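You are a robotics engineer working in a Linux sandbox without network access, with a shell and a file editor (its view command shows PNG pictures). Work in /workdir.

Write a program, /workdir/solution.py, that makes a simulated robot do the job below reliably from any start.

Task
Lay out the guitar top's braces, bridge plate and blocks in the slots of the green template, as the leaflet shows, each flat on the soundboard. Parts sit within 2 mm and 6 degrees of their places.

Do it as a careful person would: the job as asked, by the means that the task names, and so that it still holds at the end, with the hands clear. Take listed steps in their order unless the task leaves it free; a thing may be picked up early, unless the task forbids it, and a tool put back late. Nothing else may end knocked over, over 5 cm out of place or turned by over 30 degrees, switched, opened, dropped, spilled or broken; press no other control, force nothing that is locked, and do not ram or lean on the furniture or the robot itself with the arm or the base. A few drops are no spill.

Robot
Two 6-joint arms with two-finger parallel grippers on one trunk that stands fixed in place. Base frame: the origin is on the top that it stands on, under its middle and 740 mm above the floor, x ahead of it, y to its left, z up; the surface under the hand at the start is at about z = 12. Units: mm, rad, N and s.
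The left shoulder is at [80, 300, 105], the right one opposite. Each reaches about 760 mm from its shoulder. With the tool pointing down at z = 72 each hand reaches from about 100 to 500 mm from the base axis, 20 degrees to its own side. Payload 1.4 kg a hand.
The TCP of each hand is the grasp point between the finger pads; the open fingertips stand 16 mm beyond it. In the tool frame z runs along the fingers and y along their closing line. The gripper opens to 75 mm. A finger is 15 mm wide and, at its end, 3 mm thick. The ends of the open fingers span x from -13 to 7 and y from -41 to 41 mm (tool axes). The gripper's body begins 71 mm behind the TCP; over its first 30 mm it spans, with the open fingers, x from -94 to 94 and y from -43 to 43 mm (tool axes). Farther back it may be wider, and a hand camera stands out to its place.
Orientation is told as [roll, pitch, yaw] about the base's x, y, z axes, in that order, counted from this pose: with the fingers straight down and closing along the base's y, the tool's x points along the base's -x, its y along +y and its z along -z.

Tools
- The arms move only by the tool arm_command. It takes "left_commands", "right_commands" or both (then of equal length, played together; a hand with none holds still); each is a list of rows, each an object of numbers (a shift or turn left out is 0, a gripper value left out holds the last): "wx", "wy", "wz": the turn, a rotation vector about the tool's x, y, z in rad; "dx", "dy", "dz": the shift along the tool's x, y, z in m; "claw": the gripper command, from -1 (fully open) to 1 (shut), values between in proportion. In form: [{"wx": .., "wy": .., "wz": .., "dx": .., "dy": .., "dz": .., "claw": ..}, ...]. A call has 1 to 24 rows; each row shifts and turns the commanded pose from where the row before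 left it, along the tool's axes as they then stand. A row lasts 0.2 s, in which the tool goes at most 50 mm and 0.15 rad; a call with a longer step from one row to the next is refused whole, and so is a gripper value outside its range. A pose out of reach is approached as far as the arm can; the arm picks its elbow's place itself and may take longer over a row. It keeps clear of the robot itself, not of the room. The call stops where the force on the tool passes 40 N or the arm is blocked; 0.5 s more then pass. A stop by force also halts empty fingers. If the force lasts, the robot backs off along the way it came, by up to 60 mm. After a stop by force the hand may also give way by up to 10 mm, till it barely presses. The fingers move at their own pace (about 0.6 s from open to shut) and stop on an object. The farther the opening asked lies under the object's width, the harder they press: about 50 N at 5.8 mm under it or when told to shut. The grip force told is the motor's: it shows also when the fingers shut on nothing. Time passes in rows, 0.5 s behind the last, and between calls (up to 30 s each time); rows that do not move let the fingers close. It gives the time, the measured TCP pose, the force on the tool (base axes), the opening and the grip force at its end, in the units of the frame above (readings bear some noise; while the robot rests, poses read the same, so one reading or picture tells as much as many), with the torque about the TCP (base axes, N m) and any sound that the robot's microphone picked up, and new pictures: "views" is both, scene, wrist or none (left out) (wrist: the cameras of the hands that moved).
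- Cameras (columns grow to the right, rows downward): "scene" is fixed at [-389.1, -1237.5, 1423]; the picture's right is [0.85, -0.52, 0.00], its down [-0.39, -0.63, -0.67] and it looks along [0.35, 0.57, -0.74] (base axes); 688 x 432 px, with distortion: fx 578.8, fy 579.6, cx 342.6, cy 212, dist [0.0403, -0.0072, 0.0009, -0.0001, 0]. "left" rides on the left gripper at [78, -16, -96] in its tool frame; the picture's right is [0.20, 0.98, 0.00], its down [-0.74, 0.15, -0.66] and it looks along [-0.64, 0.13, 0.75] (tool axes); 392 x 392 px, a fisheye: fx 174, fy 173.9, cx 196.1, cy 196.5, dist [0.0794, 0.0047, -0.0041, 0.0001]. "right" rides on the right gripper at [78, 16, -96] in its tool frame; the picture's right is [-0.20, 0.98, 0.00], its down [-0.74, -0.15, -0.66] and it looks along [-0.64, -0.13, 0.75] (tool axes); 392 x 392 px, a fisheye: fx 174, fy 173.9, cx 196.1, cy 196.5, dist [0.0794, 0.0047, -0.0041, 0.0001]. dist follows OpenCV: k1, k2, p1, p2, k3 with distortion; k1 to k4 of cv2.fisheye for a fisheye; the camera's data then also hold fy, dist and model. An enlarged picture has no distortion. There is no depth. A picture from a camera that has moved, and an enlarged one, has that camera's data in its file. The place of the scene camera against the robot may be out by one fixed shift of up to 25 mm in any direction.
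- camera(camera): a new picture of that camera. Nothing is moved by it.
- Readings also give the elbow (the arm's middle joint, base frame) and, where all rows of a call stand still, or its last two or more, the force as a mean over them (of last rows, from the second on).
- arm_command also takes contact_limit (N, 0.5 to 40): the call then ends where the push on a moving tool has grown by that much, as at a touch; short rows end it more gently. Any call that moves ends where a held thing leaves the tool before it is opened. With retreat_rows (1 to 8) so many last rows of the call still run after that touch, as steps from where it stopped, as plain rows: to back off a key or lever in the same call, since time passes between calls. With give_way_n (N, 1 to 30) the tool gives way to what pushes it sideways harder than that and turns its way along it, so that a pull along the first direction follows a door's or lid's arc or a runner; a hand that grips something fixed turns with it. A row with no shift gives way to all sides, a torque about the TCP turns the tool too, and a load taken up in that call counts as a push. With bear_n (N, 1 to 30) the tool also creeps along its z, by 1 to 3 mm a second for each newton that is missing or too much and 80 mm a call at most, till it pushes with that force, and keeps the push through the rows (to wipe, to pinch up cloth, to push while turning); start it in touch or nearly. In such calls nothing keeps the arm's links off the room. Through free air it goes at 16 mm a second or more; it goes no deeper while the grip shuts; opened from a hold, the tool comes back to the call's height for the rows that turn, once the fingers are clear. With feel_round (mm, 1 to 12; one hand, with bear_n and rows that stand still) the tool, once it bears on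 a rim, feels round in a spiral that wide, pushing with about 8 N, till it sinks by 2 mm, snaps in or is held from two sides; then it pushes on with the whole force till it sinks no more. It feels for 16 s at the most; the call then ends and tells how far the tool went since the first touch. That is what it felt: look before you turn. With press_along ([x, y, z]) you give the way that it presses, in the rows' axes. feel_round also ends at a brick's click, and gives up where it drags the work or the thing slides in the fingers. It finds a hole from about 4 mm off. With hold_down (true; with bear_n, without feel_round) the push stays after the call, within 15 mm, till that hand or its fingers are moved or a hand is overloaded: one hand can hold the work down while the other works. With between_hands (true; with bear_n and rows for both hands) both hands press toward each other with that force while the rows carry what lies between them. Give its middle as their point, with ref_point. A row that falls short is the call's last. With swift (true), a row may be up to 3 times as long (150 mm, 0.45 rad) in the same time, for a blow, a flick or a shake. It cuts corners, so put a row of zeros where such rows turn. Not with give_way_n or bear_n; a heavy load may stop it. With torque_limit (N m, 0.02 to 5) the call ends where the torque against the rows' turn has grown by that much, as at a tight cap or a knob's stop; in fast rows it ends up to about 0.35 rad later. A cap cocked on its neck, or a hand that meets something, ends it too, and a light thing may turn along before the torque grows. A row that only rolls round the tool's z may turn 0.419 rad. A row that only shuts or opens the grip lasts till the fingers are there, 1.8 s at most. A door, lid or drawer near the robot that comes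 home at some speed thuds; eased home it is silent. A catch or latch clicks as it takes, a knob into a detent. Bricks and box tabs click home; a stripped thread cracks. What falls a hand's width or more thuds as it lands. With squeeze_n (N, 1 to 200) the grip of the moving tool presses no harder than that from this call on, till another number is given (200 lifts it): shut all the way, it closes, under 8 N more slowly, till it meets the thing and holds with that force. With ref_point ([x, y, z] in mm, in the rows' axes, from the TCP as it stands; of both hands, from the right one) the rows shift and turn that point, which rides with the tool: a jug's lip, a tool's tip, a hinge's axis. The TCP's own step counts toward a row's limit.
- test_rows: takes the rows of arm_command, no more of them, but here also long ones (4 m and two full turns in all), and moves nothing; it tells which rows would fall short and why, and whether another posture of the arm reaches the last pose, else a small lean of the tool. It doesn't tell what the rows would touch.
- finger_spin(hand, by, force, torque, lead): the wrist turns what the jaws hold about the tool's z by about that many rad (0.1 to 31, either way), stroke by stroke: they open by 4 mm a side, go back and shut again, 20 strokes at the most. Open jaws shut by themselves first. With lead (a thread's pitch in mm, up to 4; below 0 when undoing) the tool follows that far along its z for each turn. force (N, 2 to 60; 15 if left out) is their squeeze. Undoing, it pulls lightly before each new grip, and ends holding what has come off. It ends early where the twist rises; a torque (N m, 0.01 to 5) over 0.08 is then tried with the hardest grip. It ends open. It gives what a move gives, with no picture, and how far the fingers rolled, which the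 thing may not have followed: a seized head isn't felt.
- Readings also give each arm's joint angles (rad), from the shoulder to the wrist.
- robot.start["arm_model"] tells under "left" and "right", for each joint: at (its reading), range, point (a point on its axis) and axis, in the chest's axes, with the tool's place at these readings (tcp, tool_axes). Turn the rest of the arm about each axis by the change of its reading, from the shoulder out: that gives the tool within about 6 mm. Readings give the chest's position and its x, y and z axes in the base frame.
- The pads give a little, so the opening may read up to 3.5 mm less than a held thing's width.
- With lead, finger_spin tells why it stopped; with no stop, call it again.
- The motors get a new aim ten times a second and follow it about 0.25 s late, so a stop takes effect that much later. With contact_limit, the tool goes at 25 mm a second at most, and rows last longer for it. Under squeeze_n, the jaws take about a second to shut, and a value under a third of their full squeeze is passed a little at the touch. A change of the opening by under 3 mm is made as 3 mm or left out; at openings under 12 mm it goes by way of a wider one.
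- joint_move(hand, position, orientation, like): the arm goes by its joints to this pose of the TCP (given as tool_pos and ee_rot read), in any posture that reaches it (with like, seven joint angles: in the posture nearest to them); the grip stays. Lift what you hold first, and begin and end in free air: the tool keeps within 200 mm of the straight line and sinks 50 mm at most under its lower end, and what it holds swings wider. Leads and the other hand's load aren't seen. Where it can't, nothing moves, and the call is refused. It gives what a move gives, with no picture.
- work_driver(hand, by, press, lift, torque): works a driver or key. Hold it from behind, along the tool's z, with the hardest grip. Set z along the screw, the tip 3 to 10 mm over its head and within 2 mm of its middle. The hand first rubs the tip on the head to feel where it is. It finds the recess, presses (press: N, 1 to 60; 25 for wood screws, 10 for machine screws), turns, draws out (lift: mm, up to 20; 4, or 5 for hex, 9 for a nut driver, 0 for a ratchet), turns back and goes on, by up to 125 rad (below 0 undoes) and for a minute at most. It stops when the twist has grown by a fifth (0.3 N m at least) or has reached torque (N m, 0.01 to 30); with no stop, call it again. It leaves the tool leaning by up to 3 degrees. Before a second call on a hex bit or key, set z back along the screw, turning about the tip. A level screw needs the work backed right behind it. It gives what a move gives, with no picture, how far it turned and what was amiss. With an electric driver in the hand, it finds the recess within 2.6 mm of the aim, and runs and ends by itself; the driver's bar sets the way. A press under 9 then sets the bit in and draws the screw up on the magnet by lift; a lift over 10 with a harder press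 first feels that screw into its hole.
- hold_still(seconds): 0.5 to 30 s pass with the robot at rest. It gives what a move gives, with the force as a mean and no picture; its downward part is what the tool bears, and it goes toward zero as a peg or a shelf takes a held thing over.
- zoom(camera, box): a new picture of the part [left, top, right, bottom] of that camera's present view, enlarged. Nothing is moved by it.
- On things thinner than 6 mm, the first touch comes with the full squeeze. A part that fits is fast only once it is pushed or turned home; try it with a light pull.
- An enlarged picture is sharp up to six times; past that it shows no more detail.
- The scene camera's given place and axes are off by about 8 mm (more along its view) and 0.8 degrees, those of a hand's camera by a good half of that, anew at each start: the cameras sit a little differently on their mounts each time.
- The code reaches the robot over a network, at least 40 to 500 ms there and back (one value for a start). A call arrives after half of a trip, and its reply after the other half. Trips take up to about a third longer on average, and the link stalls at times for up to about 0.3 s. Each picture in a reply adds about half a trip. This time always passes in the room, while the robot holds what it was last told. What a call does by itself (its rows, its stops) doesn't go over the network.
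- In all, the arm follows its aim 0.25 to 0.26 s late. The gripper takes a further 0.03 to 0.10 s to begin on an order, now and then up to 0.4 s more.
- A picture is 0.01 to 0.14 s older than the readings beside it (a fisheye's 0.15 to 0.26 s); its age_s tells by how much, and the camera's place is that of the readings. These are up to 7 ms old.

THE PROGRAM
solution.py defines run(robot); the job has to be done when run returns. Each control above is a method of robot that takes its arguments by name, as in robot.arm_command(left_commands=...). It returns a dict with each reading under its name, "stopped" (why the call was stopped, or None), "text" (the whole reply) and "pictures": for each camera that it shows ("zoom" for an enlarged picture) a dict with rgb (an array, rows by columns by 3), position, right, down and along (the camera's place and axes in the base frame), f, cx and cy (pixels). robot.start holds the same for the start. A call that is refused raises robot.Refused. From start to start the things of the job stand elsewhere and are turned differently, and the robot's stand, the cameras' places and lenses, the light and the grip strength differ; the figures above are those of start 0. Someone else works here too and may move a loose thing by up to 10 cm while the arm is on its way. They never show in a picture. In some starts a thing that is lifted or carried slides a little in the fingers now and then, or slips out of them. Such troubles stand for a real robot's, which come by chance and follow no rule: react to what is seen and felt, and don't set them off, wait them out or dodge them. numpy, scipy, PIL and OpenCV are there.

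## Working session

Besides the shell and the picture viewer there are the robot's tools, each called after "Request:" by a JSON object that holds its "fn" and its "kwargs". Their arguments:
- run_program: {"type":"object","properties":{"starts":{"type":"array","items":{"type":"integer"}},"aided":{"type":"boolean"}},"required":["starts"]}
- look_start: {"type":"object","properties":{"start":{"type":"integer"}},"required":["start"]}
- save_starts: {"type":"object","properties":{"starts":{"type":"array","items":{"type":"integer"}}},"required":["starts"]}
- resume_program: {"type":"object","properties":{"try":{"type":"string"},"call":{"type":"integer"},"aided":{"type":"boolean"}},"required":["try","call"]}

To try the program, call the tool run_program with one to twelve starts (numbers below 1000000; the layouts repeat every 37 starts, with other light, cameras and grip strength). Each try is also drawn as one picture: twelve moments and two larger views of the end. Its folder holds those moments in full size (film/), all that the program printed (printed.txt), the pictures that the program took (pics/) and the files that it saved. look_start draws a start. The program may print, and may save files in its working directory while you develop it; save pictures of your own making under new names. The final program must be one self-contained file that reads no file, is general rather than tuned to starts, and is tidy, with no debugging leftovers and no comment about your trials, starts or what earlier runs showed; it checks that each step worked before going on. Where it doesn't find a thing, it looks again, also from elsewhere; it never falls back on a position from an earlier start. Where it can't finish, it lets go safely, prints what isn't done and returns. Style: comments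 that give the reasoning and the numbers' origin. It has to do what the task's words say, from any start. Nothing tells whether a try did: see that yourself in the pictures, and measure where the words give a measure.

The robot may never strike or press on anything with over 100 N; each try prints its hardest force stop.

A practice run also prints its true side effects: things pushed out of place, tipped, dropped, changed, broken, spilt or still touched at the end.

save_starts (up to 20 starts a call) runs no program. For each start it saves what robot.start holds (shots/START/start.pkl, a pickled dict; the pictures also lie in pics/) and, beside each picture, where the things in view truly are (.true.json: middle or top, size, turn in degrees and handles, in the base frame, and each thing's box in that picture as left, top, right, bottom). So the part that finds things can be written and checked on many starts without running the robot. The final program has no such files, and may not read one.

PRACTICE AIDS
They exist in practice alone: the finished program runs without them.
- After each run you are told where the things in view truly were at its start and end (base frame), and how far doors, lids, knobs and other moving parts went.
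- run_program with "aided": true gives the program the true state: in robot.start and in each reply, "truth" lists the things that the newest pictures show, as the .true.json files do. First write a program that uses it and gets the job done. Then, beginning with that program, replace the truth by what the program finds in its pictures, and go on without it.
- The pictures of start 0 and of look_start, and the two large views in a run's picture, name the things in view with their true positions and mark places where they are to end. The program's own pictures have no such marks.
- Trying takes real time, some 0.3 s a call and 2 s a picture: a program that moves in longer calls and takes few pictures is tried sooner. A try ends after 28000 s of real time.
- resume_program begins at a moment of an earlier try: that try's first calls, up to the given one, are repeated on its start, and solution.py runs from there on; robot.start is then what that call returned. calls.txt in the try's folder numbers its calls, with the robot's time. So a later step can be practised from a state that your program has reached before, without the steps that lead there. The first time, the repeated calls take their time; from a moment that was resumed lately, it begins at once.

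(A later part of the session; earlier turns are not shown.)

```bash
cd /workdir && cat src/50_space.py
```

```text
# ----------------------------------------------------------------------------------------------
# Free space, and ways through it
# ----------------------------------------------------------------------------------------------

# Balls (tool x, y, z, radius) that cover the gripper with its camera, and a finger from its pad out.
HAND_BALLS = np.array([(x, y, -72, 20) for x in (-78, -44, -10) for y in (-28, 0, 28)]
                      + [(-44, 0, -110, 45), (-44, 0, -166, 50)]
                      + [(45, 0, -100, 20), (84, 14, -104, 22), (84, -14, -104, 22)])
FINGER_BALLS = np.array([(x, radius, z, radius)
                         for z, back, radius in ((14.4, -3.5, 1.6), (8, -10, 2.2), (0, -18, 3),
                                                 (-14, -33, 4.2), (-28, -55, 7.5), (-45, -80, 11))
                         for x in np.linspace(back, FINGERTIP_X[1] - radius, 3)])
SHUT_FINGERS = np.array([(x, y * side, z)  # points on their last 20 mm
                         for back, y, z in np.linspace((FINGERTIP_X[0], 3, FINGERTIP_Z), (-25, 6.3, -4), 11)
                         for x in np.linspace(back, FINGERTIP_X[1], 5) for side in (-1, 1)])
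WRIST_MOTOR = np.array([55.0, 0.0, -66.0])  # its middle, in the frame of the forearm's end


def hand_balls(opening):
    """All balls of a hand; an array of openings gives a stack of them."""
    sides = np.repeat([0, 1, -1], [len(HAND_BALLS), len(FINGER_BALLS), len(FINGER_BALLS)])
    return (np.vstack([HAND_BALLS, FINGER_BALLS, FINGER_BALLS * [1, -1, 1, 1]])
            + np.multiply.outer(opening, np.outer(sides, (0, 0.5, 0, 0))))


def ground_mask(view, doubt=0.0):
    """The pixels that show the bench, the template, or something small with bench all round it.

    Those within `doubt` (rad) of anything else are left out.
    """
    rgb, clear = cv2.GaussianBlur(view.rgb, (0, 0), 0.8), view.clear_pixels(3)
    warm = warmth(np.maximum(rgb, rgb[..., [1, 1, 2]])) > view.bench_warmth - 0.14  # half way to wall, floor and paper
    mask = ((warm | (greenness(rgb) > 0.08) & (rgb[..., 1] > rgb[..., 2])) & clear).astype(np.uint8)
    outlines = cv2.findContours(cv2.erode(mask, None, iterations=2), cv2.RETR_EXTERNAL, cv2.CHAIN_APPROX_SIMPLE)[0]
    # Drawings on the leaflets have these colours too, but make small patches.
    large = [outline for outline in outlines if cv2.contourArea(outline) > 0.08 * mask.size]
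    mask = cv2.dilate(cv2.drawContours(np.zeros_like(mask), large, -1, 1, cv2.FILLED), None, iterations=2) > 0
    return mask & (distance_transform_edt(mask | ~clear) > doubt * view.focal[0])


class Space:
    """What the arms must keep clear of: the robot, the parts, and all that was not seen to be free.

    A line of sight that ends on the bench runs through free air, and nothing hangs over the bench.
    So each cell of a plan keeps the lowest height at which such a line has crossed it.
    """

    CELL, LAYER = 10.0, 20.0
    CORNER = np.array([-300.0, -1150.0, 0.0])
    FOLD_RADIUS, FOLD_HEIGHT = 265.0, 240.0  # the room round and over its foot that a folded arm takes
    LEAFLET_WIDTH, LEAFLET_SLOPE = 420.0, 2.75  # it leans back by 25 degrees; this slope allows for 20

    def __init__(self, arms):
        self.arms, self.parts = arms, []
        self.template_pose = None
        self.cells = self.CORNER + self.CELL * np.stack([*np.mgrid[:126, :231], np.zeros((126, 231))], -1)
        self.levels = np.arange(0, 641, self.LAYER)
        self.bare = np.zeros(self.cells.shape[:2], bool)  # cells seen to be empty bench
        self.flat = self.bare.copy()  # cells round a part that was found, where at most its stand is
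        self.random = np.random.default_rng(0)
        self.forget()

    def forget(self):
        self.free_from = np.full(self.bare.shape, np.inf)
        for arm in self.arms:
            self.free_from[norm(self.cells - arm.linkage.foot) < self.FOLD_RADIUS] = self.FOLD_HEIGHT
        # The robot's base has its own model, and behind it there is only the open room.
        self.free_from[(self.distance_to_base(self.cells) < 40) | (self.cells[..., 0] < 0)] = 0

    def carve(self, view, doubt=0.0):
        mask = ground_mask(view, doubt).astype(np.float32)
        for z in self.levels[self.levels < view.eye[2] - 30]:
            points = self.cells + z * UP
            steep = norm(points - view.eye) < 2.6 * (view.eye[2] - z)  # flat lines magnify any error
            self.free_from[(self.free_from > z) & steep & (sample(mask, view.project(points)) > 0.9)] = z

    def allow_for_leaflet(self, tops):
        """Look for the leaflet's footprint beside the work board. It leans away, which leaves room over its foot."""
        x, y, _ = np.moveaxis(place(inverse(self.template_pose), self.cells), -1, 0)
        strip = (abs(x) < 450) & (abs(abs(y) - BOARD[1][1] - 65) < 65)
        x, y, unseen = x[strip], y[strip], tops[strip] > 0

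        def footprint(side, middle, foot, margin=0):
            return (abs(x - middle) < self.LEAFLET_WIDTH / 2 + margin) & (side * y > foot - margin)

        side, middle, foot = max(itertools.product((-1, 1), range(-150, 200, 5), range(160, 240, 4)),
                                 key=lambda guess: (unseen[footprint(*guess)] - 0.3).sum())
        inside = footprint(side, middle, foot, 15)
        if unseen[inside].mean() > 0.3 > unseen[(side * y > foot) & ~inside].mean():  # a wall would go on at its sides
            covered = footprint(side, middle, foot, 5) | inside & unseen
            tops[strip] = np.where(covered, (side * y - foot + 12) * self.LEAFLET_SLOPE, tops[strip])

    def refresh(self, template_pose=None):
        """Work out, from what has been seen, the distances from tall things and the heights of low ones."""
        self.template_pose = template_pose
        tops = np.where(self.free_from > 40, self.free_from, 0)
        heights = np.select([self.bare, self.flat], [0, STAND_HEIGHT], LOW_THINGS)
        if template_pose is not None:
            board = self.distance_to_board(self.cells)
            heights[board < 15], tops[board < 0] = TEMPLATE_HEIGHT, 0
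            self.allow_for_leaflet(tops)
        self.heights = cv2.dilate(heights, None, iterations=2)  # the highest within the radius of a hand's ball
        free = self.levels >= tops[..., None]
        self.distances = distance_transform_edt(free, (self.CELL, self.CELL, self.LAYER)) - self.CELL / 2

    def look_up(self, plan, points):
        index = (points - self.CORNER) / (self.CELL, self.CELL, self.LAYER)
        return map_coordinates(plan, np.moveaxis(index, -1, 0)[:plan.ndim], order=1, mode="nearest")

    def distance_to_board(self, points):
        """As seen from above."""
        return box_distance(points * [1, 1, 0] + 10 * UP, self.template_pose, *BOARD)

    def distance_to_base(self, points, bulky=False):
        """From the mast and the arms' feet with their plates. The robot stops a hand's bulk short of these."""
        distances = [box_distance(points, np.eye(4), (-300, -45, 0), (45, 45, 900)) - 5 * bulky]
        for foot in (arm.linkage.foot for arm in self.arms):
            distances += [segment_distance(points, foot, foot + 105 * UP) - 66,
                          box_distance(points, shift(*foot), (-37, -101, 0), (37, 101, 22)) - 22 * bulky]
        return np.minimum.reduce(distances)

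    @staticmethod
    def distance_to_arm(points, arm):
        """From the other arm, which is always folded away first unless it holds out a part."""
        links = arm.frames(arm.q if arm.part else arm.folded())[1:]
        joints = [pose[:3, 3] for pose in (links[:-1] if arm.part else [*links, links[-1] @ arm.mount])]
        distances = [segment_distance(points, a, b) - (85 if arm.part else 108) for a, b in zip(joints, joints[1:])]
        if arm.part:
            distances += [norm(points - place(arm.tool, ball[:3])) - ball[3] for ball in hand_balls(arm.opening)]
        return np.minimum.reduce(distances)

    def distance_to_parts(self, points, but=None):
        distance = np.full(points.shape[:-1], 1e3)
        for part in self.parts:
            if part is not but:
                half = part.shape.size / 2
                distance = np.minimum(distance, box_distance(points, part.pose, half * [-1, -1, 0], half * [1, 1, 2]))
        return distance

    def clearance(self, arm, postures, opening, part=None, grip=None, floor=LOW_THINGS, slack=0.0):
        """For each posture, the least gap between the arm, with its load, and anything but that part.

        Without a floor, the fingers and the load may touch the low things on the bench. With slack, the tall
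        things count as so much smaller; the plan's cells and the hand's balls overdo it by up to 20 mm.
        """
        _, shoulder, elbow, forearm, _, tool = arm.frames(postures)
        motor = place_each(forearm, WRIST_MOTOR[None])
        shoulder, elbow, forearm = (pose[:, None, :3, 3] for pose in (shoulder, elbow, forearm))
        balls = hand_balls(opening)
        if grip is not None:
            balls = np.vstack([balls, np.pad(place(grip, part.shape.outline), ((0, 0), (0, 1)))])
        links = elbow + (forearm - elbow) * np.linspace(0, 1, 5)[:, None]
        points = np.concatenate([links, motor, place_each(tool, balls[..., :3])], 1)
        radii = np.r_[45, 45, 45, 45, 50, 43, np.atleast_2d(balls[..., 3])[0]]
        on_hand, bulky = np.arange(len(radii)) > 5, radii > 15
        above = np.where(bulky, points[..., 2] - self.look_up(self.heights, points), np.inf)
        low = np.minimum(self.distance_to_parts(points, part), above)
        gaps = [self.look_up(self.distances, points) + slack * bulky, self.distance_to_base(points, bulky),
                *(self.distance_to_arm(points, other) for other in self.arms if other is not arm),
                np.where(on_hand, segment_distance(points, shoulder, elbow) - 59, np.inf), np.where(bulky, low, np.inf)]
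        if floor is not None:
            # The board counts as lower than it is, so that the fingers can take things that lie on it.
            board = np.inf if self.template_pose is None else box_distance(points + 12 * UP, self.template_pose, *BOARD)
            gaps += [low, np.minimum(points[..., 2] - floor, board)]
        return (np.minimum.reduce(gaps) - radii).min(1)

    def feasible(self, arm, tools, openings, part, floor=-5.0, gap=2.0, slack=0.0):
        """Which stacks of tool poses (poses by ways) the arm can take without meeting anything but that part."""
        postures = arm.solve(np.array(tools))
        good = (arm.room(postures) > 0.04 + gap / 200).all(0)
        for bump in arm.bumps:
            good &= (norm((postures - bump) * arm.LEVERS) > 40).all(0)
        for posture in postures:
            if good.any():
                good[good] = self.clearance(arm, posture[good], openings[good], part, floor=floor, slack=slack) > gap
        return good

    def route(self, arm, goal, floor=LOW_THINGS):
        """Postures that lead to the goal: the shortest free way through a net of random ones."""
        def clearance(postures):
            return np.minimum.reduce([self.clearance(arm, postures, arm.opening, arm.part, arm.grip, floor),
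                                      *(norm((postures - bump) * arm.LEVERS) - 25 for bump in arm.bumps)])

        ends = np.array([arm.q, goal])
        for count, scatter in ((0, 0), (200, 0.12), (500, 0.3), (1000, 0.6)):
            mixes = self.random.uniform(size=(count, 1)) + self.random.normal(0, scatter, (count, 4))
            nodes = ends[0] + np.clip(mixes, 0, 1)[:, [0, 1, 1, 1, 2, 3]] * (ends[1] - ends[0])  # the bends go together
            nodes += self.random.normal(0, scatter, (count, 6)) * [0.3, 1, 1, 0.6, 0.3, 0.6]
            nodes = np.vstack([ends, nodes[arm.room(nodes) > 0.06]])
            margins = np.minimum(clearance(nodes) - 1, 12)
            usable = np.r_[0, 1, 2 + np.flatnonzero(margins[2:] == 12)[:70]]
            nodes, margins = nodes[usable], margins[usable]
            swing = norm((nodes[:, None] - nodes) * arm.LEVERS)
            height = arm.linkage.tool(nodes)[:, 2, 3]
            cost = (swing + 20) * (1 + (height[:, None] + height) / (200 if arm.part else 2000))  # a load stays low
            free = set()
            for _ in range(250):
                previous, way = dijkstra(cost, indices=1, return_predecessors=True)[1], [0]
                if previous[0] < 0:
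                    break
                while way[-1] != 1:
                    a, b = way[-1], previous[way[-1]]
                    steps = int(swing[a, b] / 12) + 2
                    if (a, b) not in free:
                        gaps = clearance(np.linspace(nodes[a], nodes[b], steps))
                        if (gaps < np.linspace(margins[a], margins[b], steps)).any():
                            cost[a, b] = cost[b, a] = np.inf
                            break
                        free.add((a, b))
                    way.append(b)
                else:
                    return nodes[way[1:]]
        raise Setback(f"no free way for the {arm.side} arm")

    def viewpoints(self, arm, points, distance, toward, spin, floor):
        """Postures from which the camera sees the points from about that way and distance, best first."""
        count = 3000
        ways = unit(toward + self.random.normal(size=(count, 3)) * self.random.uniform(0, 0.6, (count, 1)))
        spans = distance * np.exp(self.random.normal(0.1, 0.3, count))
        # The gripper and the lens leave a window of 0.35 by 0.8 rad to each side, 0.1 rad off the tool's z.
        eyes = (shift(*(points.mean(0) + ways * spans[:, None]).T) @ turn(2, np.arctan2(ways[:, 1], ways[:, 0]))
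                @ turn(1, np.arccos(ways[:, 2])) @ turn(2, self.random.uniform(-np.pi, np.pi, count)) @ TOOL_DOWN)
        postures = arm.solve(eyes @ turn(1, 0.1) @ shift(*-arm.mount[:3, 3]))
        outside = (abs(unit(place_each(inverse(eyes), points))[..., :2]) - (0.3, 0.6)).max((1, 2)).clip(0)
        cost = (3 * norm(ways - toward) + 3 * abs(np.log(spans / distance))
                + 0.25 * norm(postures - arm.q) + 30 * outside)
        if spin is not None:
            cost += abs(postures[:, 5] - spin)
        postures = postures[np.argsort(cost)]
        postures = postures[arm.room(postures) > 0.06]
        return postures[self.clearance(arm, postures, arm.opening, floor=floor) > 15]
```

```bash
cd /workdir && cat src/40_arm.py
```

```text
# ----------------------------------------------------------------------------------------------
# An arm: its moves, its camera and its calibration
# ----------------------------------------------------------------------------------------------

class Setback(Exception):
    """A step did not work; whoever catches this looks at things anew."""


class Arm:
    """`q`, `goal` and `aim` are joint angles as read, as wanted and as commanded."""

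    FULL_OPENING = 75.0
    DROPPED = "the part has left the hand"
    FOLDED = np.array([0, -0.55, 1.35, 1.68, 0, 0])  # the hand 300 mm up and within 240 mm of the foot
    LEVERS = np.array([450, 450, 350, 260, 200, 160])  # about the hand's way for each rad of a joint
    ROW_UNITS = np.array([1000, 1000, 1000, 1, 1, 1])
    FRICTION = np.array([1.5, 2.5, 2, 9, 9, 8]) / 1000  # how far each joint stops short of its aim

    def __init__(self, robot, side):
        start = robot.start
        self.robot, self.side = robot, side
        chest = frame(np.transpose(start["chest axes"]), start["chest position"])
        self.linkage = Linkage(start["arm_model"][side], chest)
        self.zero, self.stand = np.zeros(6), np.eye(4)  # the errors of the joints' zeros and of the foot
        self.bench_hue, self.bench_warmth = -0.04, 0.3  # the bench's colour as its camera shows it
        self.part = self.grip = None  # what it holds, and that part's pose in the tool's frame
        self.stance = None  # in which it took that part
        self.bumps = []  # postures that it has failed to reach
        self.note(start)
        self.aim = self.goal = self.q
        self.first_picture = start["pictures"][side]
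        self.mount = self.finger_mount = inverse(self.linkage.tool(self.q)) @ View(self.first_picture).pose

    def folded(self, azimuth=1.3, spin=0.0):
        """A folded posture, by default the one out of the other arm's way. Angles count toward its own side."""
        return self.FOLDED + np.sign(self.linkage.foot[1]) * np.array([azimuth, 0, 0, 0, 0, spin])

    def note(self, reply):
        axes = Rotation.from_euler("xyz", reply[f"{self.side}_ee_rot"]).as_matrix()
        self.q = self.linkage.solve(frame(axes, reply[f"{self.side}_tool_pos"]) @ TOOL_DOWN)
        self.opening = reply[f"{self.side}_width"]
        self.force = np.array(reply.get(f"{self.side}_mean force", reply[f"{self.side}_ft_force"]))
        if self.part is not None:
            self.part.pose = self.tool @ self.grip

    def frames(self, q):
        """Where the links truly are at these readings."""
        return [self.stand @ pose for pose in self.linkage.frames(q + self.zero + self.linkage.sag(q))]

    @property
    def tool(self):
        return self.frames(self.q)[-1]

    def solve(self, tool):
        """The readings at which the tool truly has these poses."""
        q = self.linkage.solve(inverse(self.stand) @ tool) - self.zero
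        return q - self.linkage.sag(q - self.linkage.sag(q))

    def room(self, q):
        """The angle left to the nearest limit, be it of a reading or of the joint itself."""
        return np.minimum(self.linkage.room(q), self.linkage.room(q + self.zero))

    def play(self, aims, opening=None, **options):
        """Play one row for each of up to 24 aims. If the arm does not get there, gives the reason."""
        rows, commanded = [], self.linkage.tool(self.aim)
        for pose in self.linkage.tool(aims):
            # The robot rounds a row to 0.1 mm and 0.1 mrad; the next row makes up for that.
            step = (to_twist(inverse(commanded) @ pose) / self.ROW_UNITS).round(4)
            commanded = commanded @ from_twist(step * self.ROW_UNITS)
            rows.append(dict(zip(("dx", "dy", "dz", "wx", "wy", "wz"), step.tolist())))
        if opening is not None:
            rows[0]["claw"] = float(np.clip(1 - 2 * opening / self.FULL_OPENING, -1, 1))
        try:
            reply = self.robot.arm_command(**{f"{self.side}_commands": rows}, **options)
        except self.robot.Refused as refusal:
            return str(refusal)
        self.note(reply)
        keep('send', self.side, self.aim, self.linkage.solve(commanded), self.q, aims, self.force, reply['text'])  #DEV
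        stopped = reply["stopped"] or next((reply[key] for key in reply if "out of reach" in key), None)
        self.aim = self.q if stopped else self.linkage.solve(commanded)  # a stop makes the robot aim where it is
        if self.part is not None and (self.opening < self.stance.width - 4 or "left the tool" in str(stopped)):
            self.part = self.grip = None
            return self.DROPPED
        if not stopped and norm((self.linkage.tool(self.q) - commanded)[:3, 3]) > 20:
            return "the hand is far from its aim"
        return stopped

    def send(self, aims, opening=None, **options):
        """Play rows for all aims. If the arm meets something, note where, and back off along the way it came."""
        aims = np.array([self.aim, *aims])
        for first in range(1, len(aims), 24):
            reason = self.play(aims[first:first + 24], opening, **options)
            if reason and reason != self.DROPPED:
                passed = norm((aims[:first + 24] - self.q) * self.LEVERS).argmin()
                self.bumps += [self.q, aims[min(passed + 2, len(aims) - 1)]]
                self.play(self.paced([self.aim, *aims[passed::-1][:4]], 35)[:24])
            if reason:
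                log('stop', reason)  #DEV
                self.goal = self.aim
                raise Setback(f"the {self.side} arm was stopped: {reason}")

    def paced(self, corners, pace):
        """A posture for each row of a way through corners, at up to `pace` mm a row, easing in and out."""
        dense = np.vstack([corners[:1], *(np.linspace(a, b, 21)[1:] for a, b in zip(corners, corners[1:]))])
        poses = self.linkage.tool(dense)
        steps = to_twist(inverse(poses[:-1]) @ poses[1:])
        effort = np.r_[0, np.cumsum(np.maximum(norm(steps[:, :3]) / pace, norm(steps[:, 3:]) / (0.025 + pace / 400)))]
        count = int(np.ceil(effort[-1])) + 2
        speeds = np.minimum(np.minimum(np.arange(1, count + 1), np.arange(count, 0, -1)), 3)
        marks = np.cumsum(speeds) / speeds.sum() * effort[-1]
        return np.transpose([np.interp(marks, effort, angles) for angles in dense.T])

    def follow(self, postures, pace=35.0, rest=3):
        """Go through postures and come to rest."""
        if self.linkage.room(postures[-1]) < -0.03:
            raise Setback(f"the {self.side} arm does not reach that far")
        aims, lead = [], self.aim - self.goal
        for goal in self.paced([self.goal, *postures], pace):
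            # Each joint is aimed ahead by what its friction holds it back.
            lead = np.clip(lead + 10 * (goal - self.goal), -self.FRICTION, self.FRICTION)
            self.goal = goal
            aims.append(np.clip(goal + lead, self.linkage.low, self.linkage.high))
        self.send([*aims, *[aims[-1]] * rest])

    def settle(self):
        """Shake the friction out of the joints, which shows where the robot really aims.

        All rows are relative, so without this a small difference would never be made good.
        """
        self.send([self.goal + self.FRICTION * size for size in np.repeat([2.5, -2, 1.5, -1.1, 0.7, 0], 2)])
        off = to_twist(inverse(self.linkage.tool(self.aim)) @ self.linkage.tool(self.q))
        log('settle', tw(from_twist(off)))  #DEV
        trust = 1 if norm(off * [1, 1, 1, 200, 200, 200]) > 2.5 else 0.5  # any call scatters by half a mm
        self.aim = self.goal = self.aim + trust * (self.q - self.aim)

    def glide(self, *tools, pace=12.0, rest=1):
        """Go through tool poses that lie near each other."""
        self.follow(self.solve(np.array(tools)), pace, rest)
        log('glide off', (self.tool - tools[-1])[:3, 3].round(1), 'dq', (1000 * (self.q - self.goal)).round(), 'F', self.force)  #DEV

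    def reach(self, tool):
        """Glide to a pose, and edge the aim on till the height is right to half a mm."""
        self.glide(tool)
        for _ in range(10):
            off = (self.tool - tool)[2, 3]
            if abs(off) < 0.5:
                break
            self.send([self.aim + self.solve(shift(z=-0.6 * np.clip(off, -2, 2)) @ tool) - self.goal] * 4)

    def lift(self, tool):
        """Rise to a pose, or, if that is out of reach, about as high by leaning the upper arm back."""
        posture = self.solve(tool)
        if self.room(posture) < 0.02:
            lever = norm(self.tool[:2, 3] - self.linkage.foot[:2])
            posture = self.goal - np.eye(6)[1] * min((tool - self.tool)[2, 3] / lever, 0.3)
        self.follow([np.clip(posture, self.linkage.low + 0.02, self.linkage.high - 0.02)], 12)

    def lower(self, tool, depth):
        """Come down to a pose and go on by steps till the hand lags and bears on something."""
        self.glide(tool, pace=6)
        free_force, free_lag = min(self.force[2], 3), min((self.tool - tool)[2, 3], 1)
        for sunk in np.arange(2, depth + 1.5, 1.5):
            self.glide(shift(z=-sunk) @ tool)
            lag = (self.tool - tool)[2, 3] + sunk
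            if lag - free_lag > 1.3 and self.force[2] - free_force > 3:
                return True
            free_lag = min(free_lag, (lag + free_lag) / 2)
        return False

    def open_to(self, opening):
        self.send([self.aim] * 3, opening, squeeze_n=200)  # solid wood bears the full squeeze

    def look(self):
        return View(self.robot.camera(camera=self.side)["pictures"][self.side], self)

    def zoom(self, points, least=0.19):
        """An enlarged view of the points, at least so many rad to each side (0.19 is six times)."""
        lens = View(self.first_picture, self)

        def window(points):
            local = place(inverse(lens.pose), points)
            plane = local[:, :2] / np.maximum(local[:, 2:], 0.05 * norm(local)[:, None])
            return np.array([plane.min(0), plane.max(0)])

        # The picture spans the box's corners without the fisheye's bend, so work back from that span.
        low, high = np.clip(window(points), -1.9, 1.9)
        middle = (low + high) / 2
        half = np.clip(0.55 * max(high - low), least * np.hypot(1, norm(middle)), 1.3)
        wanted = np.array([middle - half, middle + half])

        def misfit(box):
            corners = box[[[0, 1], [0, 3], [2, 1], [2, 3]]]
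            return (window(lens.eye + lens.rays(corners)) - wanted).ravel()

        centre, size = lens.project(place(lens.pose, (*middle, 1))), lens.size[0]
        box = least_squares(misfit, np.clip(np.r_[centre - 8, centre + 8], 1, size - 1), bounds=(0, size)).x
        log('box', box, wanted.ravel())  #DEV
        try:
            return View(self.robot.zoom(camera=self.side, box=box.tolist())["pictures"]["zoom"], self)
        except self.robot.Refused as refusal:
            raise Setback(f"no enlarged view: {refusal}") from refusal

    def find_mount(self):
        """See where the camera truly sits by looking at the fingers at three openings."""
        views = []
        for opening in (self.FULL_OPENING, 40, 10):
            self.open_to(opening)
            views.append(self.zoom(place(self.tool, [(7, y, z) for y in (-42, 42) for z in (20, -10)])))
        fit = Fingers().fit(views)
        log('mount', self.side, fit.share, tw(inverse(views[0].tool) @ fit.pose))  #DEV
        if fit.share > 0.7:
            self.mount = self.finger_mount = inverse(fit.pose) @ views[0].pose
        return fit.share > 0.7


class Calibration:
    """The errors of both arms and the template's pose, from sightings of the template and the bench."""

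    # How large an arm's errors may well be: joint zeros, the pose of its foot, its camera's mount.
    SPREAD = np.array([0.02, 0.012, 0.012, 0.04, 0.04, 0.04,
                       8, 4, 2, 0.01, 0.025, 0.001,
                       0.2, 0.2, 0.2, 0.006, 0.006, 0.006])

    def __init__(self, arms, template_pose):
        self.arms, self.template_pose = arms, template_pose
        self.sightings = {arm.side: [] for arm in arms}
        self.levels = {arm.side: [] for arm in arms}
        self.values = np.r_[template_pose[:3, 3], yaw_of(template_pose), np.zeros(len(self.SPREAD) * len(arms))]

    def add(self, view, fit):
        camera = inverse(fit.pose) @ view.pose
        # The fit's uncertainty, carried over to the camera, plus the arm's own play (1 mm, 4 mrad).
        back = camera[:3, :3].T
        carry = np.block([[back, back @ np.cross(camera[:3, 3], np.eye(3))], [np.zeros((3, 3)), back]])
        spread = carry @ inverse(fit.information) @ carry.T + np.diag([1] * 3 + [0.004 ** 2] * 3)
        self.sightings[view.side].append((view.q, camera, inverse(np.linalg.cholesky(spread))))

    def add_level(self, arm, point, doubt):
        """Note that a point, as the arm now sees or feels it, lies on the bench."""
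        self.levels[arm.side].append((arm.q, place(inverse(arm.tool), [point]), doubt))

    @staticmethod
    def unpack(arm, errors):
        foot = shift(*arm.linkage.foot)
        return errors[:6], foot @ from_twist(errors[6:12]) @ inverse(foot), from_twist(errors[12:]) @ arm.finger_mount

    def misfit(self, values):
        template = flat_pose(*values[:4])
        misfits = [[(values[2] - TEMPLATE_HEIGHT) / 0.3]]
        for arm, errors in zip(self.arms, values[4:].reshape(len(self.arms), -1)):
            zero, stand, mount = self.unpack(arm, errors)
            misfits.append(errors / self.SPREAD)
            if self.sightings[arm.side]:
                q, cameras, weights = map(np.array, zip(*self.sightings[arm.side]))
                tools = stand @ arm.linkage.tool(q + zero + arm.linkage.sag(q))
                misfits.append((weights @ to_twist(inverse(template @ cameras) @ tools @ mount)[..., None]).ravel())
            if self.levels[arm.side]:
                q, points, doubts = map(np.array, zip(*self.levels[arm.side]))
                tools = stand @ arm.linkage.tool(q + zero + arm.linkage.sag(q))
                misfits.append(place_each(tools, points)[:, 0, 2] / doubts)
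        return np.concatenate(misfits)

    def solve(self):
        self.values = least_squares(self.misfit, self.values, loss="soft_l1", f_scale=2, x_scale="jac", max_nfev=15).x
        self.template_pose = flat_pose(*self.values[:4])
        for arm, errors in zip(self.arms, self.values[4:].reshape(len(self.arms), -1)):
            arm.zero, arm.stand, arm.mount = self.unpack(arm, errors)
```

```bash
cd /workdir && cat src/80_job.py
```

```text
# ----------------------------------------------------------------------------------------------
# The job
# ----------------------------------------------------------------------------------------------

Way = collections.namedtuple("Way", "arm grasps seat")  # the grasps with which an arm can seat a part
Carry = collections.namedtuple("Carry", "cost arm grasp goal", defaults=(np.inf, None, None, None))


def cheapest(carries):
    return min(carries, key=lambda carry: carry.cost, default=Carry())


def thinned(grasps, count):
    """About so many of the grasps: all of the best, and ever fewer of the worse."""
    if len(grasps) <= count:
        return grasps
    return grasps[np.unique(np.geomspace(1, len(grasps), count).round().astype(int)) - 1]


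def next_stance(stance):
    """The stance to bring a part into: upright, or first onto its side if it is upside down."""
    return next(other for other in stance.shape.stances if other.up @ stance.up >= 0)


def resting(taken, stance):
    """The pose in which a part, taken up in one stance, is let go to lie in another.

    A hand cannot swing a low part through a full right angle, but gravity does the last 14 degrees.
    """
    short = 0.25 * (not stance.shape.tall) * stance.pose[:3, :3] @ taken.up
    rest = aligning(UP + short, UP) @ stance.pose
    return shift(z=-lowest(stance.shape, rest)) @ rest


def off_floor(grasps, rest):
    """Those of the grasps that keep the hand off the floor while the part rests like this."""
    balls = hand_balls(grasps[0].stance.width)
    return grasps[(place_each(rest @ inverse(grasps.grip), balls[:, :3])[..., 2] - balls[:, 3]).min(1) > -2.5]


class Job(Handler):
    """Decides which hand takes which part where."""

    RELAY_COST = 3.0  # of laying a part down and taking it anew, in the units of a grasp's cost
    DETOUR_COST = 100.0  # of doing so where it cannot yet be seated from
    AWKWARD_COST = 4.5  # a grasp that costs more meets a small part so slantwise that it may topple it

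    def __init__(self, robot):
        super().__init__(robot)
        self.draws = collections.Counter()  # how often the part for each slot was drawn nearer

    def ways_to_seat(self, part, slot):
        ways = []
        for arm, seat in itertools.product(self.arms, slot.seats):
            pose, grasps = self.template_pose @ seat, grasps_of(part.shape.stances[0], True)
            grasps = grasps[self.can_put(arm, part, pose, grasps)]
            leads = np.mean([self.can_lead(arm, part, pose, grasps.grip, lead) for lead in part.shape.leads], 0)
            grasps.cost += 2 * (1 - leads) + 4 * np.maximum(0.4 - arm.room(arm.solve(pose @ grasps.tool)), 0)
            if leads.any():
                ways.append(Way(arm, best_first(grasps[leads > 0]), seat))
        return ways

    def ways_to_raise(self, stance):
        """Ways to swing a toppled part into its next stance."""
        rest = resting(stance, next_stance(stance))
        swings = [off_floor(grasps_of(each, False), rest) for each in stance.shape.stances_at(stance.pose)]
        return [Way(arm, grasps[grasps.square], None) for arm in self.arms for grasps in swings if grasps.square.any()]

    def holds(self, part, slack):
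        """Pairs of an arm and grasps with which it can take a part from where it lies."""
        holds = []
        for arm, stance in itertools.product(self.arms, part.stances):
            grasps = grasps_of(stance, False)
            grasps = grasps[arm.room(arm.solve(part.pose @ grasps.tool)) > 0.05]
            grasps = best_first(np.concatenate([grasps[grasps.square], thinned(grasps[~grasps.square], 3000)]))
            holds.append((arm, grasps[self.can_take(arm, part, part.pose, grasps, slack)]))
        return [(arm, grasps) for arm, grasps in holds if len(grasps)]

    def get_at(self, part, slot):
        """Holds on a part, closer to tall things if need be. Where all are awkward, draw it nearer and give None."""
        awkward = []
        for slack in (0, 10, 20):
            holds = self.holds(part, slack)
            if any(grasps.cost[0] < self.AWKWARD_COST for _, grasps in holds):
                return holds
            if self.draws[slot] < 4 and self.draw_nearer(part, slack):
                self.draws[slot] += 1
                return None
            awkward = awkward or holds
        return awkward

    def free_spots(self, part, rest):
        """Poses for a part that rests like this on bare bench, and a cost for how tight it is there."""
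        space, cells = self.space, self.space.cells
        vacated = part.shape.distance(place(inverse(part.pose), cells + 3 * UP)) < 18
        vacated &= part.lowest < 4 and not part.served
        room = np.minimum.reduce([distance_transform_edt(space.bare | vacated, space.CELL) - space.CELL / 2,
                                  space.distance_to_board(cells), space.distance_to_parts(cells, part),
                                  space.distance_to_base(cells)])
        reach = np.min([norm(cells - arm.linkage.foot) for arm in self.arms], 0)
        handy = (170 < reach) & (reach < 560) & (norm(cells) > 175) & (cells[..., 0] > 20)  # and clear of the mast
        middles = cells[(room > 15) & handy]
        yaws = np.radians(np.arange(0, 360, 10)) + self.random.uniform(0, 1, (len(middles), 1))
        spots = flat_pose(middles[:, :1], middles[:, 1:2], 0, yaws).reshape(-1, 4, 4) @ rest
        margins = space.look_up(room, place_each(spots, part.shape.outline)).min(1)
        chosen = self.random.permutation(np.flatnonzero(margins > 12))[:2000]
        return spots[chosen], (np.maximum(30 - margins[chosen], 0) / 10) ** 2

    def best_grasps(self, check, arm, part, spots, grasps):
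        """For each spot, the cost of the best grasp that passes a check (infinite if none does), and that grasp."""
        grasps = thinned(grasps, 40)
        reached = arm.room(arm.solve(lifted(part.shape, spots)[:, None] @ inverse(grasps.grip))) > 0.15
        costs, best = np.full(len(spots), np.inf), np.zeros(len(spots), int)
        for _ in range(3):
            rows = np.flatnonzero(reached.any(1) & (costs == np.inf))
            best[rows] = reached[rows].argmax(1)
            reached[rows, best[rows]] = False
            costs[rows] = np.where(check(arm, part, spots[rows], grasps[best[rows]]), grasps.cost[best[rows]], np.inf)
        return costs, grasps[best]

    def plan_relay(self, part, holds, stance, ways):
        """Where to lay a part in a stance so that it can go on from there, or at least lies nearer to both arms."""
        rest = resting(holds[0][1][0].stance, stance)
        spots, costs = self.free_spots(part, rest)
        settled = spots @ inverse(rest) @ stance.pose
        onward = [self.best_grasps(self.can_take, way.arm, part, settled, way.grasps)[0]
                  for way in (ways if stance.upright else self.ways_to_raise(stance))]
        detour = self.DETOUR_COST + np.max([norm(spots[:, :3, 3] - arm.linkage.foot) for arm in self.arms], 0) / 20
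        costs += np.min([detour, *onward], 0) + norm(spots[:, :3, 3] - part.middle) / 500 + self.RELAY_COST
        carries = []
        for arm, grasps in holds:
            grasps = off_floor(grasps, rest)
            if len(grasps):
                extras, best = self.best_grasps(self.can_put, arm, part, spots, grasps)
                carries += [Carry(cost + extra / 2, arm, grasp, spot)
                            for cost, extra, grasp, spot in zip(costs, extras, best, spots) if extra < np.inf]
        return cheapest(carries)

    def is_free(self, part, spot):
        """Look whether a spot is still bare."""
        covered = self.space.bare & (part.shape.distance(place(inverse(spot), self.space.cells)) < 5)
        self.take_in(self.look_with_either(place(spot, part.shape.corners), 230).look())
        return self.space.bare[covered].all()

    def relay(self, part, holds, stance, ways, limit=np.inf):
        """Move a part to a better place on the bench, if that can be done at a cost under the limit."""
        for _ in range(8):
            carry = self.plan_relay(part, holds, stance, ways)
            if carry.cost >= limit:
                break
            log('plan relay', part.shape.name, limit, carry.cost, carry.arm.side, carry.grasp.square, carry.grasp.cost, pp(carry.grasp.tool), carry.grasp.stance.width, pp(carry.goal))  #DEV
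            if self.is_free(part, carry.goal):
                self.pick(carry.arm, part, carry.grasp)
                self.lay_down(carry.arm, carry.goal)
                if carry.grasp.stance.up @ stance.up < 1:  # it may have fallen over again
                    self.lose(part)
                return True
        return False

    def put_away(self, arm, ways=()):
        """Lay the held part down wherever there is room."""
        held = np.rec.array([(np.eye(4), arm.grip, arm.stance, 0, 0, False, 0)], GRASP)
        carry = self.plan_relay(arm.part, [(arm, held)], arm.stance, ways)
        if carry.arm is None:
            raise Setback(f"no room to lay the {arm.part.shape.name} down")
        self.lay_down(arm, carry.goal)

    def plan_handover(self, part, giver, grasps):
        """How the other hand can take a bar from the giver, across the next side: a carry and that hand's grasp.

        The bar is held out half way round, so that each hand leans 45 degrees to its own side.
        """
        taker, count, stance = self.other(giver), 20000, next_stance(grasps[0].stance)
        gives, takes = (self.random.choice(each[each.square], count).view(np.recarray)
                        for each in (grasps, grasps_of(stance, False)))
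        middles = self.random.uniform((180, -150, 75, 0), (450, 150, 120, 2 * np.pi), (count, 4))
        poses = flat_pose(*middles.T) @ aligning(stance.up + grasps[0].stance.up, UP)
        wrists = [place_each(poses @ each.tool, arm.linkage.wrist_in_tool[None])[:, 0]
                  for arm, each in ((giver, gives), (taker, takes))]
        apart = (wrists[0] - wrists[1])[:, 1]
        spacing = abs(gives.tool[:, 0, 3] - takes.tool[:, 0, 3])
        costs = gives.cost + takes.cost - abs(apart) / 100 - np.minimum(spacing, 60) / 10
        rows = np.flatnonzero((apart * np.sign(giver.linkage.foot[1]) > 200) & (spacing > 40))
        rows = rows[self.can_put(giver, part, poses[rows], gives[rows])
                    & self.can_take(taker, part, poses[rows], takes[rows])]
        return [(Carry(costs[row], giver, gives[row], poses[row]), takes[row]) for row in rows]

    def hand_over(self, part, holds, ways):
        """Turn a toppled bar that is too long to be taken by its ends, if both hands can get at it."""
        plans = [plan for arm, grasps in holds if grasps.square.any() for plan in self.plan_handover(part, arm, grasps)]
        if plans:
            carry, grasp = min(plans, key=lambda plan: plan[0].cost)
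            log('plan handover', part.shape.name, len(plans), carry.cost, carry.arm.side, pp(carry.grasp.tool), pp(grasp.tool), pp(carry.goal))  #DEV
            self.pick(carry.arm, part, carry.grasp)
            self.travel(carry.arm, carry.arm.solve(carry.goal @ inverse(carry.arm.grip)))
            self.pick(self.other(carry.arm), part, grasp)
            self.put_away(self.other(carry.arm), ways)
        return bool(plans)

    def advance(self, part, slot):
        """Carry a part once: to its slot if that can be done, else to a better place. Tells whether it was the slot."""
        barred = slot is UPPER_SLOT and LOWER_SLOT in self.open_slots()
        if self.sits(part, slot) and not barred:
            return True
        if part.shape.thin and part.rubs < 3 and abs(self.offsets(part, slot)).max() < 8:
            part.rubs += 1
            self.rub_home(part, self.nearest_seat(part, slot))
            return True
        part.pose = shift(z=max(-part.lowest, 0)) @ part.pose  # it cannot lie in the bench, as it may seem to
        ways, stance, part.rubs = self.ways_to_seat(part, slot), part.stances[0], 0
        if not ways:
            raise Setback(f"no hand gets to the slot of the {part.shape.name}")
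        if not stance.upright:
            print(f"The {part.shape.name} has to be set upright.")
        direct = cheapest(Carry(grasp.cost, arm, grasp, seat)
                          for arm, grasps, seat in ways if stance.upright and not part.served and not barred
                          for grasp in grasps[self.can_take(arm, part, part.pose, grasps)][:1])
        holds = self.get_at(part, slot) if direct.cost > self.RELAY_COST + 1 else []
        if holds is None:
            return False
        if holds and self.relay(part, holds, next_stance(stance), ways, direct.cost):
            return False
        if holds and not stance.upright and (self.relay(part, holds, stance, ways, self.DETOUR_COST)
                                             or self.hand_over(part, holds, ways)
                                             or self.relay(part, holds, stance, ways)):
            return False
        if direct.arm is None:
            raise Setback(f"no way to move the {part.shape.name}")
        log('plan direct', part.shape.name, direct.cost, direct.arm.side, pp(direct.grasp.grip))  #DEV
        self.pick(direct.arm, part, direct.grasp)
        self.seat_part(direct.arm, direct.goal)
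        return True

    def free_hands(self):
        """Lift the empty hands, and lay down what is still held; where there is no room, just under the hand."""
        for arm in sorted(self.arms, key=lambda arm: arm.part is not None):
            for attempt in range(6):
                with contextlib.suppress(Setback):
                    if arm.part is not None and attempt < 4:
                        arm.lift(lifted(arm.part.shape, arm.part.pose) @ inverse(arm.grip))
                        self.put_away(arm)
                    elif arm.part is not None:
                        arm.lower(shift(z=LOW_THINGS - arm.part.lowest) @ arm.tool, LOW_THINGS + 10)
                        self.let_go(arm)
                    elif arm.tool[2, 3] < 130:
                        self.let_go(arm)
                    break

    def loose(self, slot):
        """The nearest known part that would fit a slot and sits in none."""
        seat = self.template_pose @ slot.seat
        return min((part for part in self.parts if part.shape is slot.shape and part.slot is None),
                   key=lambda part: norm(seat[:3, 3] - part.middle), default=None)

    def find(self, slot):
        """A part for a slot. If none is known, search: round where one was lost, then the whole bench afresh."""
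        near = self.lost.get(slot.shape)
        for radius in (130, 2000):
            if self.loose(slot) is None:
                if near is not None or radius > 130:
                    self.doubt(self.template_pose[:3, 3] if near is None else near, radius)
                self.search([slot.shape], near)
        return self.loose(slot)

    def review(self, part, slot):
        """See what has come of carrying a part to a slot."""
        if norm((part.middle - self.nearest_seat(part, slot)[:3, 3])[:2]) < 20:
            self.inspect(part, slot)
        else:
            self.lose(part)
        if slot is UPPER_SLOT:  # its notch may have tipped the lower cross brace; then it has to come off again
            for lower in [other for other in self.parts if other.slot is LOWER_SLOT]:
                self.inspect(lower, LOWER_SLOT)
            if LOWER_SLOT in self.open_slots():
                part.slot = None
                self.find(slot)

    def open_slots(self):
        return [slot for slot in SLOTS if all(part.slot is not slot for part in self.parts)]

    def due_slots(self):
        """The open slots in the leaflet's order. The upper cross brace waits for the lower, or first makes way."""
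        slots, upper = self.open_slots(), self.loose(UPPER_SLOT)
        if LOWER_SLOT not in slots:
            return slots
        in_the_way = [UPPER_SLOT] if upper and TEMPLATE_HEIGHT in self.floor_under(upper.corners) else []
        return in_the_way + [slot for slot in slots if slot is not UPPER_SLOT]

    def fill_slots(self):
        """Get a part into each open slot, starting afresh from what is seen after each setback."""
        patience = dict.fromkeys(SLOTS, 30)  # a carry takes one from it, a setback three
        while slot := next((slot for slot in self.due_slots() if patience[slot] > 0), None):
            part = self.find(slot)
            if part is None:
                patience[slot] = 0
                continue
            log('=====', SLOTS.index(slot), slot.shape.name, pp(part.pose))  #DEV
            self.arms[0].send([self.arms[0].aim]); checkpoint(self)  #DEV
            try:
                patience[slot] -= 1
                if not self.advance(part, slot):
                    continue
            except Setback as setback:
                log('SETBACK', sys.exc_info()[1])  #DEV
                print(f"Setback with the {slot.shape.name}: {setback}.")
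                patience[slot] -= 2
                self.free_hands()
            self.review(part, slot)

    def work(self):
        """Fill the slots in the leaflet's order, check them all, and go over what is amiss again."""
        self.begin()
        self.search(SHAPES)
        for slot in SLOTS:
            if slot.shape.tall:  # a block that is not known could be knocked over by what is carried past
                self.find(slot)
        compare(self.parts)  #DEV
        for _ in range(3):
            self.fill_slots()
            log('===== check')  #DEV
            for part in sorted((part for part in self.parts if part.slot), key=lambda part: SLOTS.index(part.slot)):
                self.review(part, part.slot)
            if not self.open_slots():
                break

    def withdraw(self):
        for arm in self.arms * 2:
            with contextlib.suppress(Setback):
                self.park(arm)


def run(robot):
    job = Job(robot)
    job = restore(robot)[0] or job  #DEV
    try:
        job.work()
    except Setback as setback:
        print(f"Stopped: {setback}.")
    job.withdraw()
    left = [slot.shape.name for slot in job.open_slots()]
    print(f"Not in their slots: {', '.join(left)}." if left else "All parts sit in their slots.")
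```

```bash
cd /workdir && cat dev/t70.py; cat dev/lib.py; cat dev/devlog.py; grep -n "rgb\|bench_hue\|bench_warmth\|greenness\|tint(\|warmth(" src/70_handling.py src/55_grasps.py src/80_job.py
```

```text
from lib import *
rows=[]
for s in sorted(map(int,os.listdir('/workdir/shots'))):
    st=start(s)
    for side in ('left','right'):
        rgb=cv2.GaussianBlur(st['pictures'][side]['rgb'].astype(np.float32),(0,0),1)
        px=rgb[10:190,90:300].reshape(-1,3); w=warmth(px); ok=(greenness(px)<0.0)&(px[:,1]>40)
        h=tint(px[ok]); w=w[ok]
        H,a,b=np.histogram2d(h,w,(np.arange(-.2,.1,.005),np.arange(0.1,.8,.015))); H=cv2.GaussianBlur(H,(0,0),1.5); i,k=np.unravel_index(H.argmax(),H.shape)
        m=(abs(h-a[i])<.015)&(abs(w-b[k])<.05)
        g=rgb[300:370,180:210].reshape(-1,3).mean(0)
        rows.append((s,side=='right',np.median(h[m]),np.median(w[m]),np.median(px[ok][m][:,1]),ok.mean(),m.sum()/len(px),tint(g),warmth(g),g[1]))
R=np.array(rows); np.save('casts.npy',R); np.set_printoptions(precision=3)
G=R[R[:,5]>0.8]; print(len(R),len(G))
for c,n in ((2,'hue'),(3,'warm'),(4,'green'),(7,'grip hue'),(8,'grip warm'),(9,'grip G')): print(n,np.percentile(G[:,c],[0,1,5,25,50,75,95,99,100]))
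print('corr',np.corrcoef(G[:,[2,3,7,8]].T).round(2))
for c in (2,3,4):
    o=np.argsort(G[:,c]); print(G[np.r_[o[:3],o[-3:]]][:,:5])
import glob,pickle,sys,json,time
sys.path.insert(0,'/workdir/dev')
for f in sorted(glob.glob('/workdir/src/*.py')):
    exec(compile(open(f).read(),f,'exec'))
from mont import mont
np.set_printoptions(suppress=True,linewidth=170,precision=2)
def start(s): return pickle.load(open(f'/workdir/shots/{s}/start.pkl','rb'))
def bgr(v,z=1):
    im=np.clip(v.rgb[...,::-1],0,255).astype(np.uint8).copy()
    return im if z==1 else cv2.resize(im,None,fx=z,fy=z,interpolation=cv2.INTER_CUBIC)
def dots(im,px,col,z=1,r=0):
    for p in px:
        if np.isfinite(p).all() and abs(p).max()<1e4: cv2.circle(im,((p+.5)*z-.5).round().astype(int),r,col,-1)
def show_fit(target,v,pose,reach=1,z=2,im=None):
    im=bgr(v,z) if im is None else im
    P,n,px,sc=find_edges(target,v,pose,reach); u=v.project(place(pose,P)); ok=abs(dot(u-px,n))<3.5*np.hypot(.15,.1*sc)
    dots(im,u[ok],(255,0,0),z,1); dots(im,u[~ok],(0,0,255),z,1); dots(im,px[~ok],(0,255,255),z,0); return im
exec(open('/workdir/dev/devlog.py').read())
def log(*a): print(*[round(float(x),2) if isinstance(x,(float,np.floating)) else x for x in a])
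def keep(*a): pass
def kept(run,tags=None):
    d=glob.glob(f'/workdir/runs/{run}')[0]; out=[]
    def fat(x):
        if isinstance(x,list): return [fat(y) for y in x]
        if isinstance(x,dict) and 'view' in x:
            v=View.__new__(View); v.__dict__.update(x['view']); v.rgb=cv2.imread(f"{d}/my/{v.number}.png")[...,::-1].astype(np.float32); return v
        if isinstance(x,dict) and 'shape' in x: return [s for s in SHAPES+[SPACER] if s.name==x['shape']][0]
        if isinstance(x,dict) and 'fit' in x: f=Fit(None); f.__dict__.update(x['fit']); return f
        return x
    with open(d+'/kept.pkl','rb') as f:
        while True:
            try: tag,n,a=pickle.load(f)
            except EOFError: break
            if tags is None or (tags(tag,n) if callable(tags) else tag in tags): out.append((tag,n,*fat(a)))
    return out
def show_map(m):
    im=cv2.applyColorMap(np.clip(np.nan_to_num(m,posinf=400)/400*255,0,255).astype(np.uint8),cv2.COLORMAP_JET)[::-1,::-1]
    return cv2.resize(im,None,fx=3.39,fy=3.11,interpolation=cv2.INTER_NEAREST)
class FakeRobot:
    class Refused(Exception): pass
    def __init__(s,st): s.start=st
def rstart(run): return pickle.load(open(glob.glob(f'/workdir/runs/{run}')[0]+'/start.pkl','rb'))
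def truth_of(s):
    T={}
    for f in glob.glob(f'/workdir/shots/{s}/pics/*.true.json'):
        for t in json.load(open(f))['things']:
            if 'centre' in t: T[t['name'],tuple(t['centre'])]=t
    return list(T.values())
import pickle,time,traceback,copy,os,sys,json
np.set_printoptions(suppress=True,linewidth=200,precision=2)
class DEV: refused=0; limit=9000; calls=0; pics=0; truth={}; kept=[]; t0=time.time(); f=None; reply=None; clock=0; job=None
def tw(p): return to_twist(p)*[1,1,1,57.3,57.3,57.3]
def pp(p): return np.r_[p[:3,3],Rotation.from_matrix(p[:3,:3]).as_euler('xyz',degrees=True)].round(1)
def log(*a):
    if DEV.f is None: DEV.f=open('log.txt','w')
    print(f'[{DEV.calls}]',*[round(float(x),2) if isinstance(x,(float,np.floating)) else ' '.join(str(x).split()).replace('[ ','[') for x in a],file=DEV.f,flush=True)
def keep(tag,*a):
    def slim(x):
        if isinstance(x,(list,tuple)): return [slim(y) for y in x]
        if isinstance(x,View): return {'view':{k:v for k,v in x.__dict__.items() if k in('size','focal','centre','lens','dist','pose','gripper','side','q','opening','tool','number')}}
        if isinstance(x,Shape): return {'shape':x.name}
        if isinstance(x,Fit): return {'fit':x.__dict__}
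        return x
    with open('kept.pkl','ab') as f: pickle.dump((tag,DEV.calls,slim(a)),f)
class Spy:
    def __init__(s,robot):
        s.r=robot; s.start=robot.start; s.Refused=robot.Refused; s.see(robot.start)
    def see(s,r):
        DEV.reply=r; DEV.clock=r.get('clock',DEV.clock)
        for n,p in (r.get('pictures') or {}).items(): p['number']=f'{DEV.calls:03d}_{n}'; DEV.pics+=1; os.makedirs('my',exist_ok=True); cv2.imwrite('my/'+p['number']+'.png',p['rgb'][...,::-1])
        t=r.get('truth')
        if t:
            t=t if isinstance(t,list) else t.get('things',[])
            DEV.last_truth=t
    def __getattr__(s,name):
        def call(**kw):
            if time.time()-DEV.t0>DEV.limit or os.path.exists('/workdir/STOP'): raise RuntimeError('real time is up')
            try: r=getattr(s.r,name)(**kw)
            except s.Refused as e:
                DEV.refused+=1; log('REFUSED',str(e)[:300])
                if DEV.refused>30: raise RuntimeError('too many refusals')
                raise
            DEV.calls+=1; s.see(r)
            if r.get('stopped'): log('STOPPED',r['stopped'][:200])
            if 'sound' in r.get('text','').lower() or 'heard' in r.get('text','').lower(): log('SOUND',[l for l in r['text'].splitlines() if 'sound' in l.lower() or 'heard' in l.lower()])
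            return r
        return call
def wrap(angle): return (angle + np.pi) % (2 * np.pi) - np.pi
def dev_wrap(fn):
    def wrapped(robot):
        DEV.t0=time.time(); c0=time.process_time()
        pickle.dump(robot.start,open('start.pkl','wb'))
        try: fn(Spy(robot))
        except Exception: log(traceback.format_exc()); print(traceback.format_exc()[-900:])
        finally: log('end: pics',DEV.pics,'clock',DEV.clock,'real',time.time()-DEV.t0,'cpu',time.process_time()-c0)
    return wrapped
def true_parts(truth):
    out=[]
    for t in truth:
        for s in SHAPES:
            if s.name==t['name']:
                out.append(Part(s,flat_pose(*t['centre'][:2],max(0,t['centre'][2]-s.height/2),np.radians(t['yaw'])+(np.pi/2 if s.wood=='red' else 0)))); out[-1].truth=t
    return out
def checkpoint(job,**extra):
    class P(pickle.Pickler):
        def persistent_id(s,o):
            if isinstance(o,Spy): return ('robot',)
            if isinstance(o,Shape): return ('shape',o.name)
            if isinstance(o,Slot): return ('slot',SLOTS.index(o))
            if isinstance(o,type) and globals().get(o.__name__) is o and o.__module__==Spy.__module__: return ('class',o.__name__)
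    os.makedirs('cp',exist_ok=True)
    with open(f'cp/{DEV.calls}.pkl','wb') as f: P(f).dump((job,extra,DEV.calls,DEV.clock))
    open('cp/index.txt','a').write(f'{DEV.calls} {DEV.clock} {DEV.reply["left_tool_pos"][0]} {DEV.reply["right_tool_pos"][0]}\n'); log('CHECKPOINT')
def load_checkpoint(path,robot):
    class U(pickle.Unpickler):
        def persistent_load(s,p):
            return robot if p[0]=='robot' else [x for x in globals().values() if isinstance(x,Shape) and x.name==p[1]][0] if p[0]=='shape' else SLOTS[p[1]] if p[0]=='slot' else globals()[p[1]]
    r=U(open(path,'rb')).load(); r[0].__dict__.setdefault('draws',collections.Counter()); r[0].__dict__.setdefault('lost',{}); [a.__dict__.setdefault('bench_hue',-0.035) for a in r[0].arms]; r[0].space.__dict__.setdefault('slack',np.zeros(r[0].space.bare.shape))
    return r
def restore(robot):
    import glob
    st=robot.start
    if st['clock']<1: return None,None
    best=[]
    for f in sorted(glob.glob('/workdir/runs/*/cp/index.txt'))[::-1]:
        for l in open(f):
            n,c,a,b=l.split(); best.append((round(abs(float(c)-st['clock'])/10+abs(float(a)-st['left_tool_pos'][0])+abs(float(b)-st['right_tool_pos'][0]),3),len(best),f.replace('index.txt',n+'.pkl')))
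    d,_,path=min(best); job,extra,DEV.calls,_=load_checkpoint(path,robot); log('restored',path,d); job.__class__=Job; return job,extra
def layout_truth():
    import glob,re
    s=int(re.search(r'start(\d+)',os.getcwd()).group(1))%37; T={}
    for f in glob.glob(f'/workdir/shots/{s}/pics/*.true.json'):
        for t in json.load(open(f))['things']:
            if 'centre' in t: T[t['name'],tuple(t['centre'])]=t
    return true_parts(list(T.values()))
def compare(parts):
    T=layout_truth()
    for p in parts:
        t=min((t for t in T if t.shape is p.shape),key=lambda t:norm(t.middle-p.middle),default=None)
        if t: log('FOUND',p.shape.name,(p.middle-t.middle).round(),round(np.degrees(wrap(yaw_of(p.pose)-yaw_of(t.pose)))),pp(p.pose)[3:5])
def truth_near(part):
    p=min((p for p in true_parts(getattr(DEV,'last_truth',[])) if p.shape is part.shape),key=lambda p:norm(p.middle-part.middle),default=None)
    return p and (p.truth['tilt'],p.truth['foot_top_z'][0]-15,p.truth['foot_top_z'][1]-15-int(part.shape.height))
```

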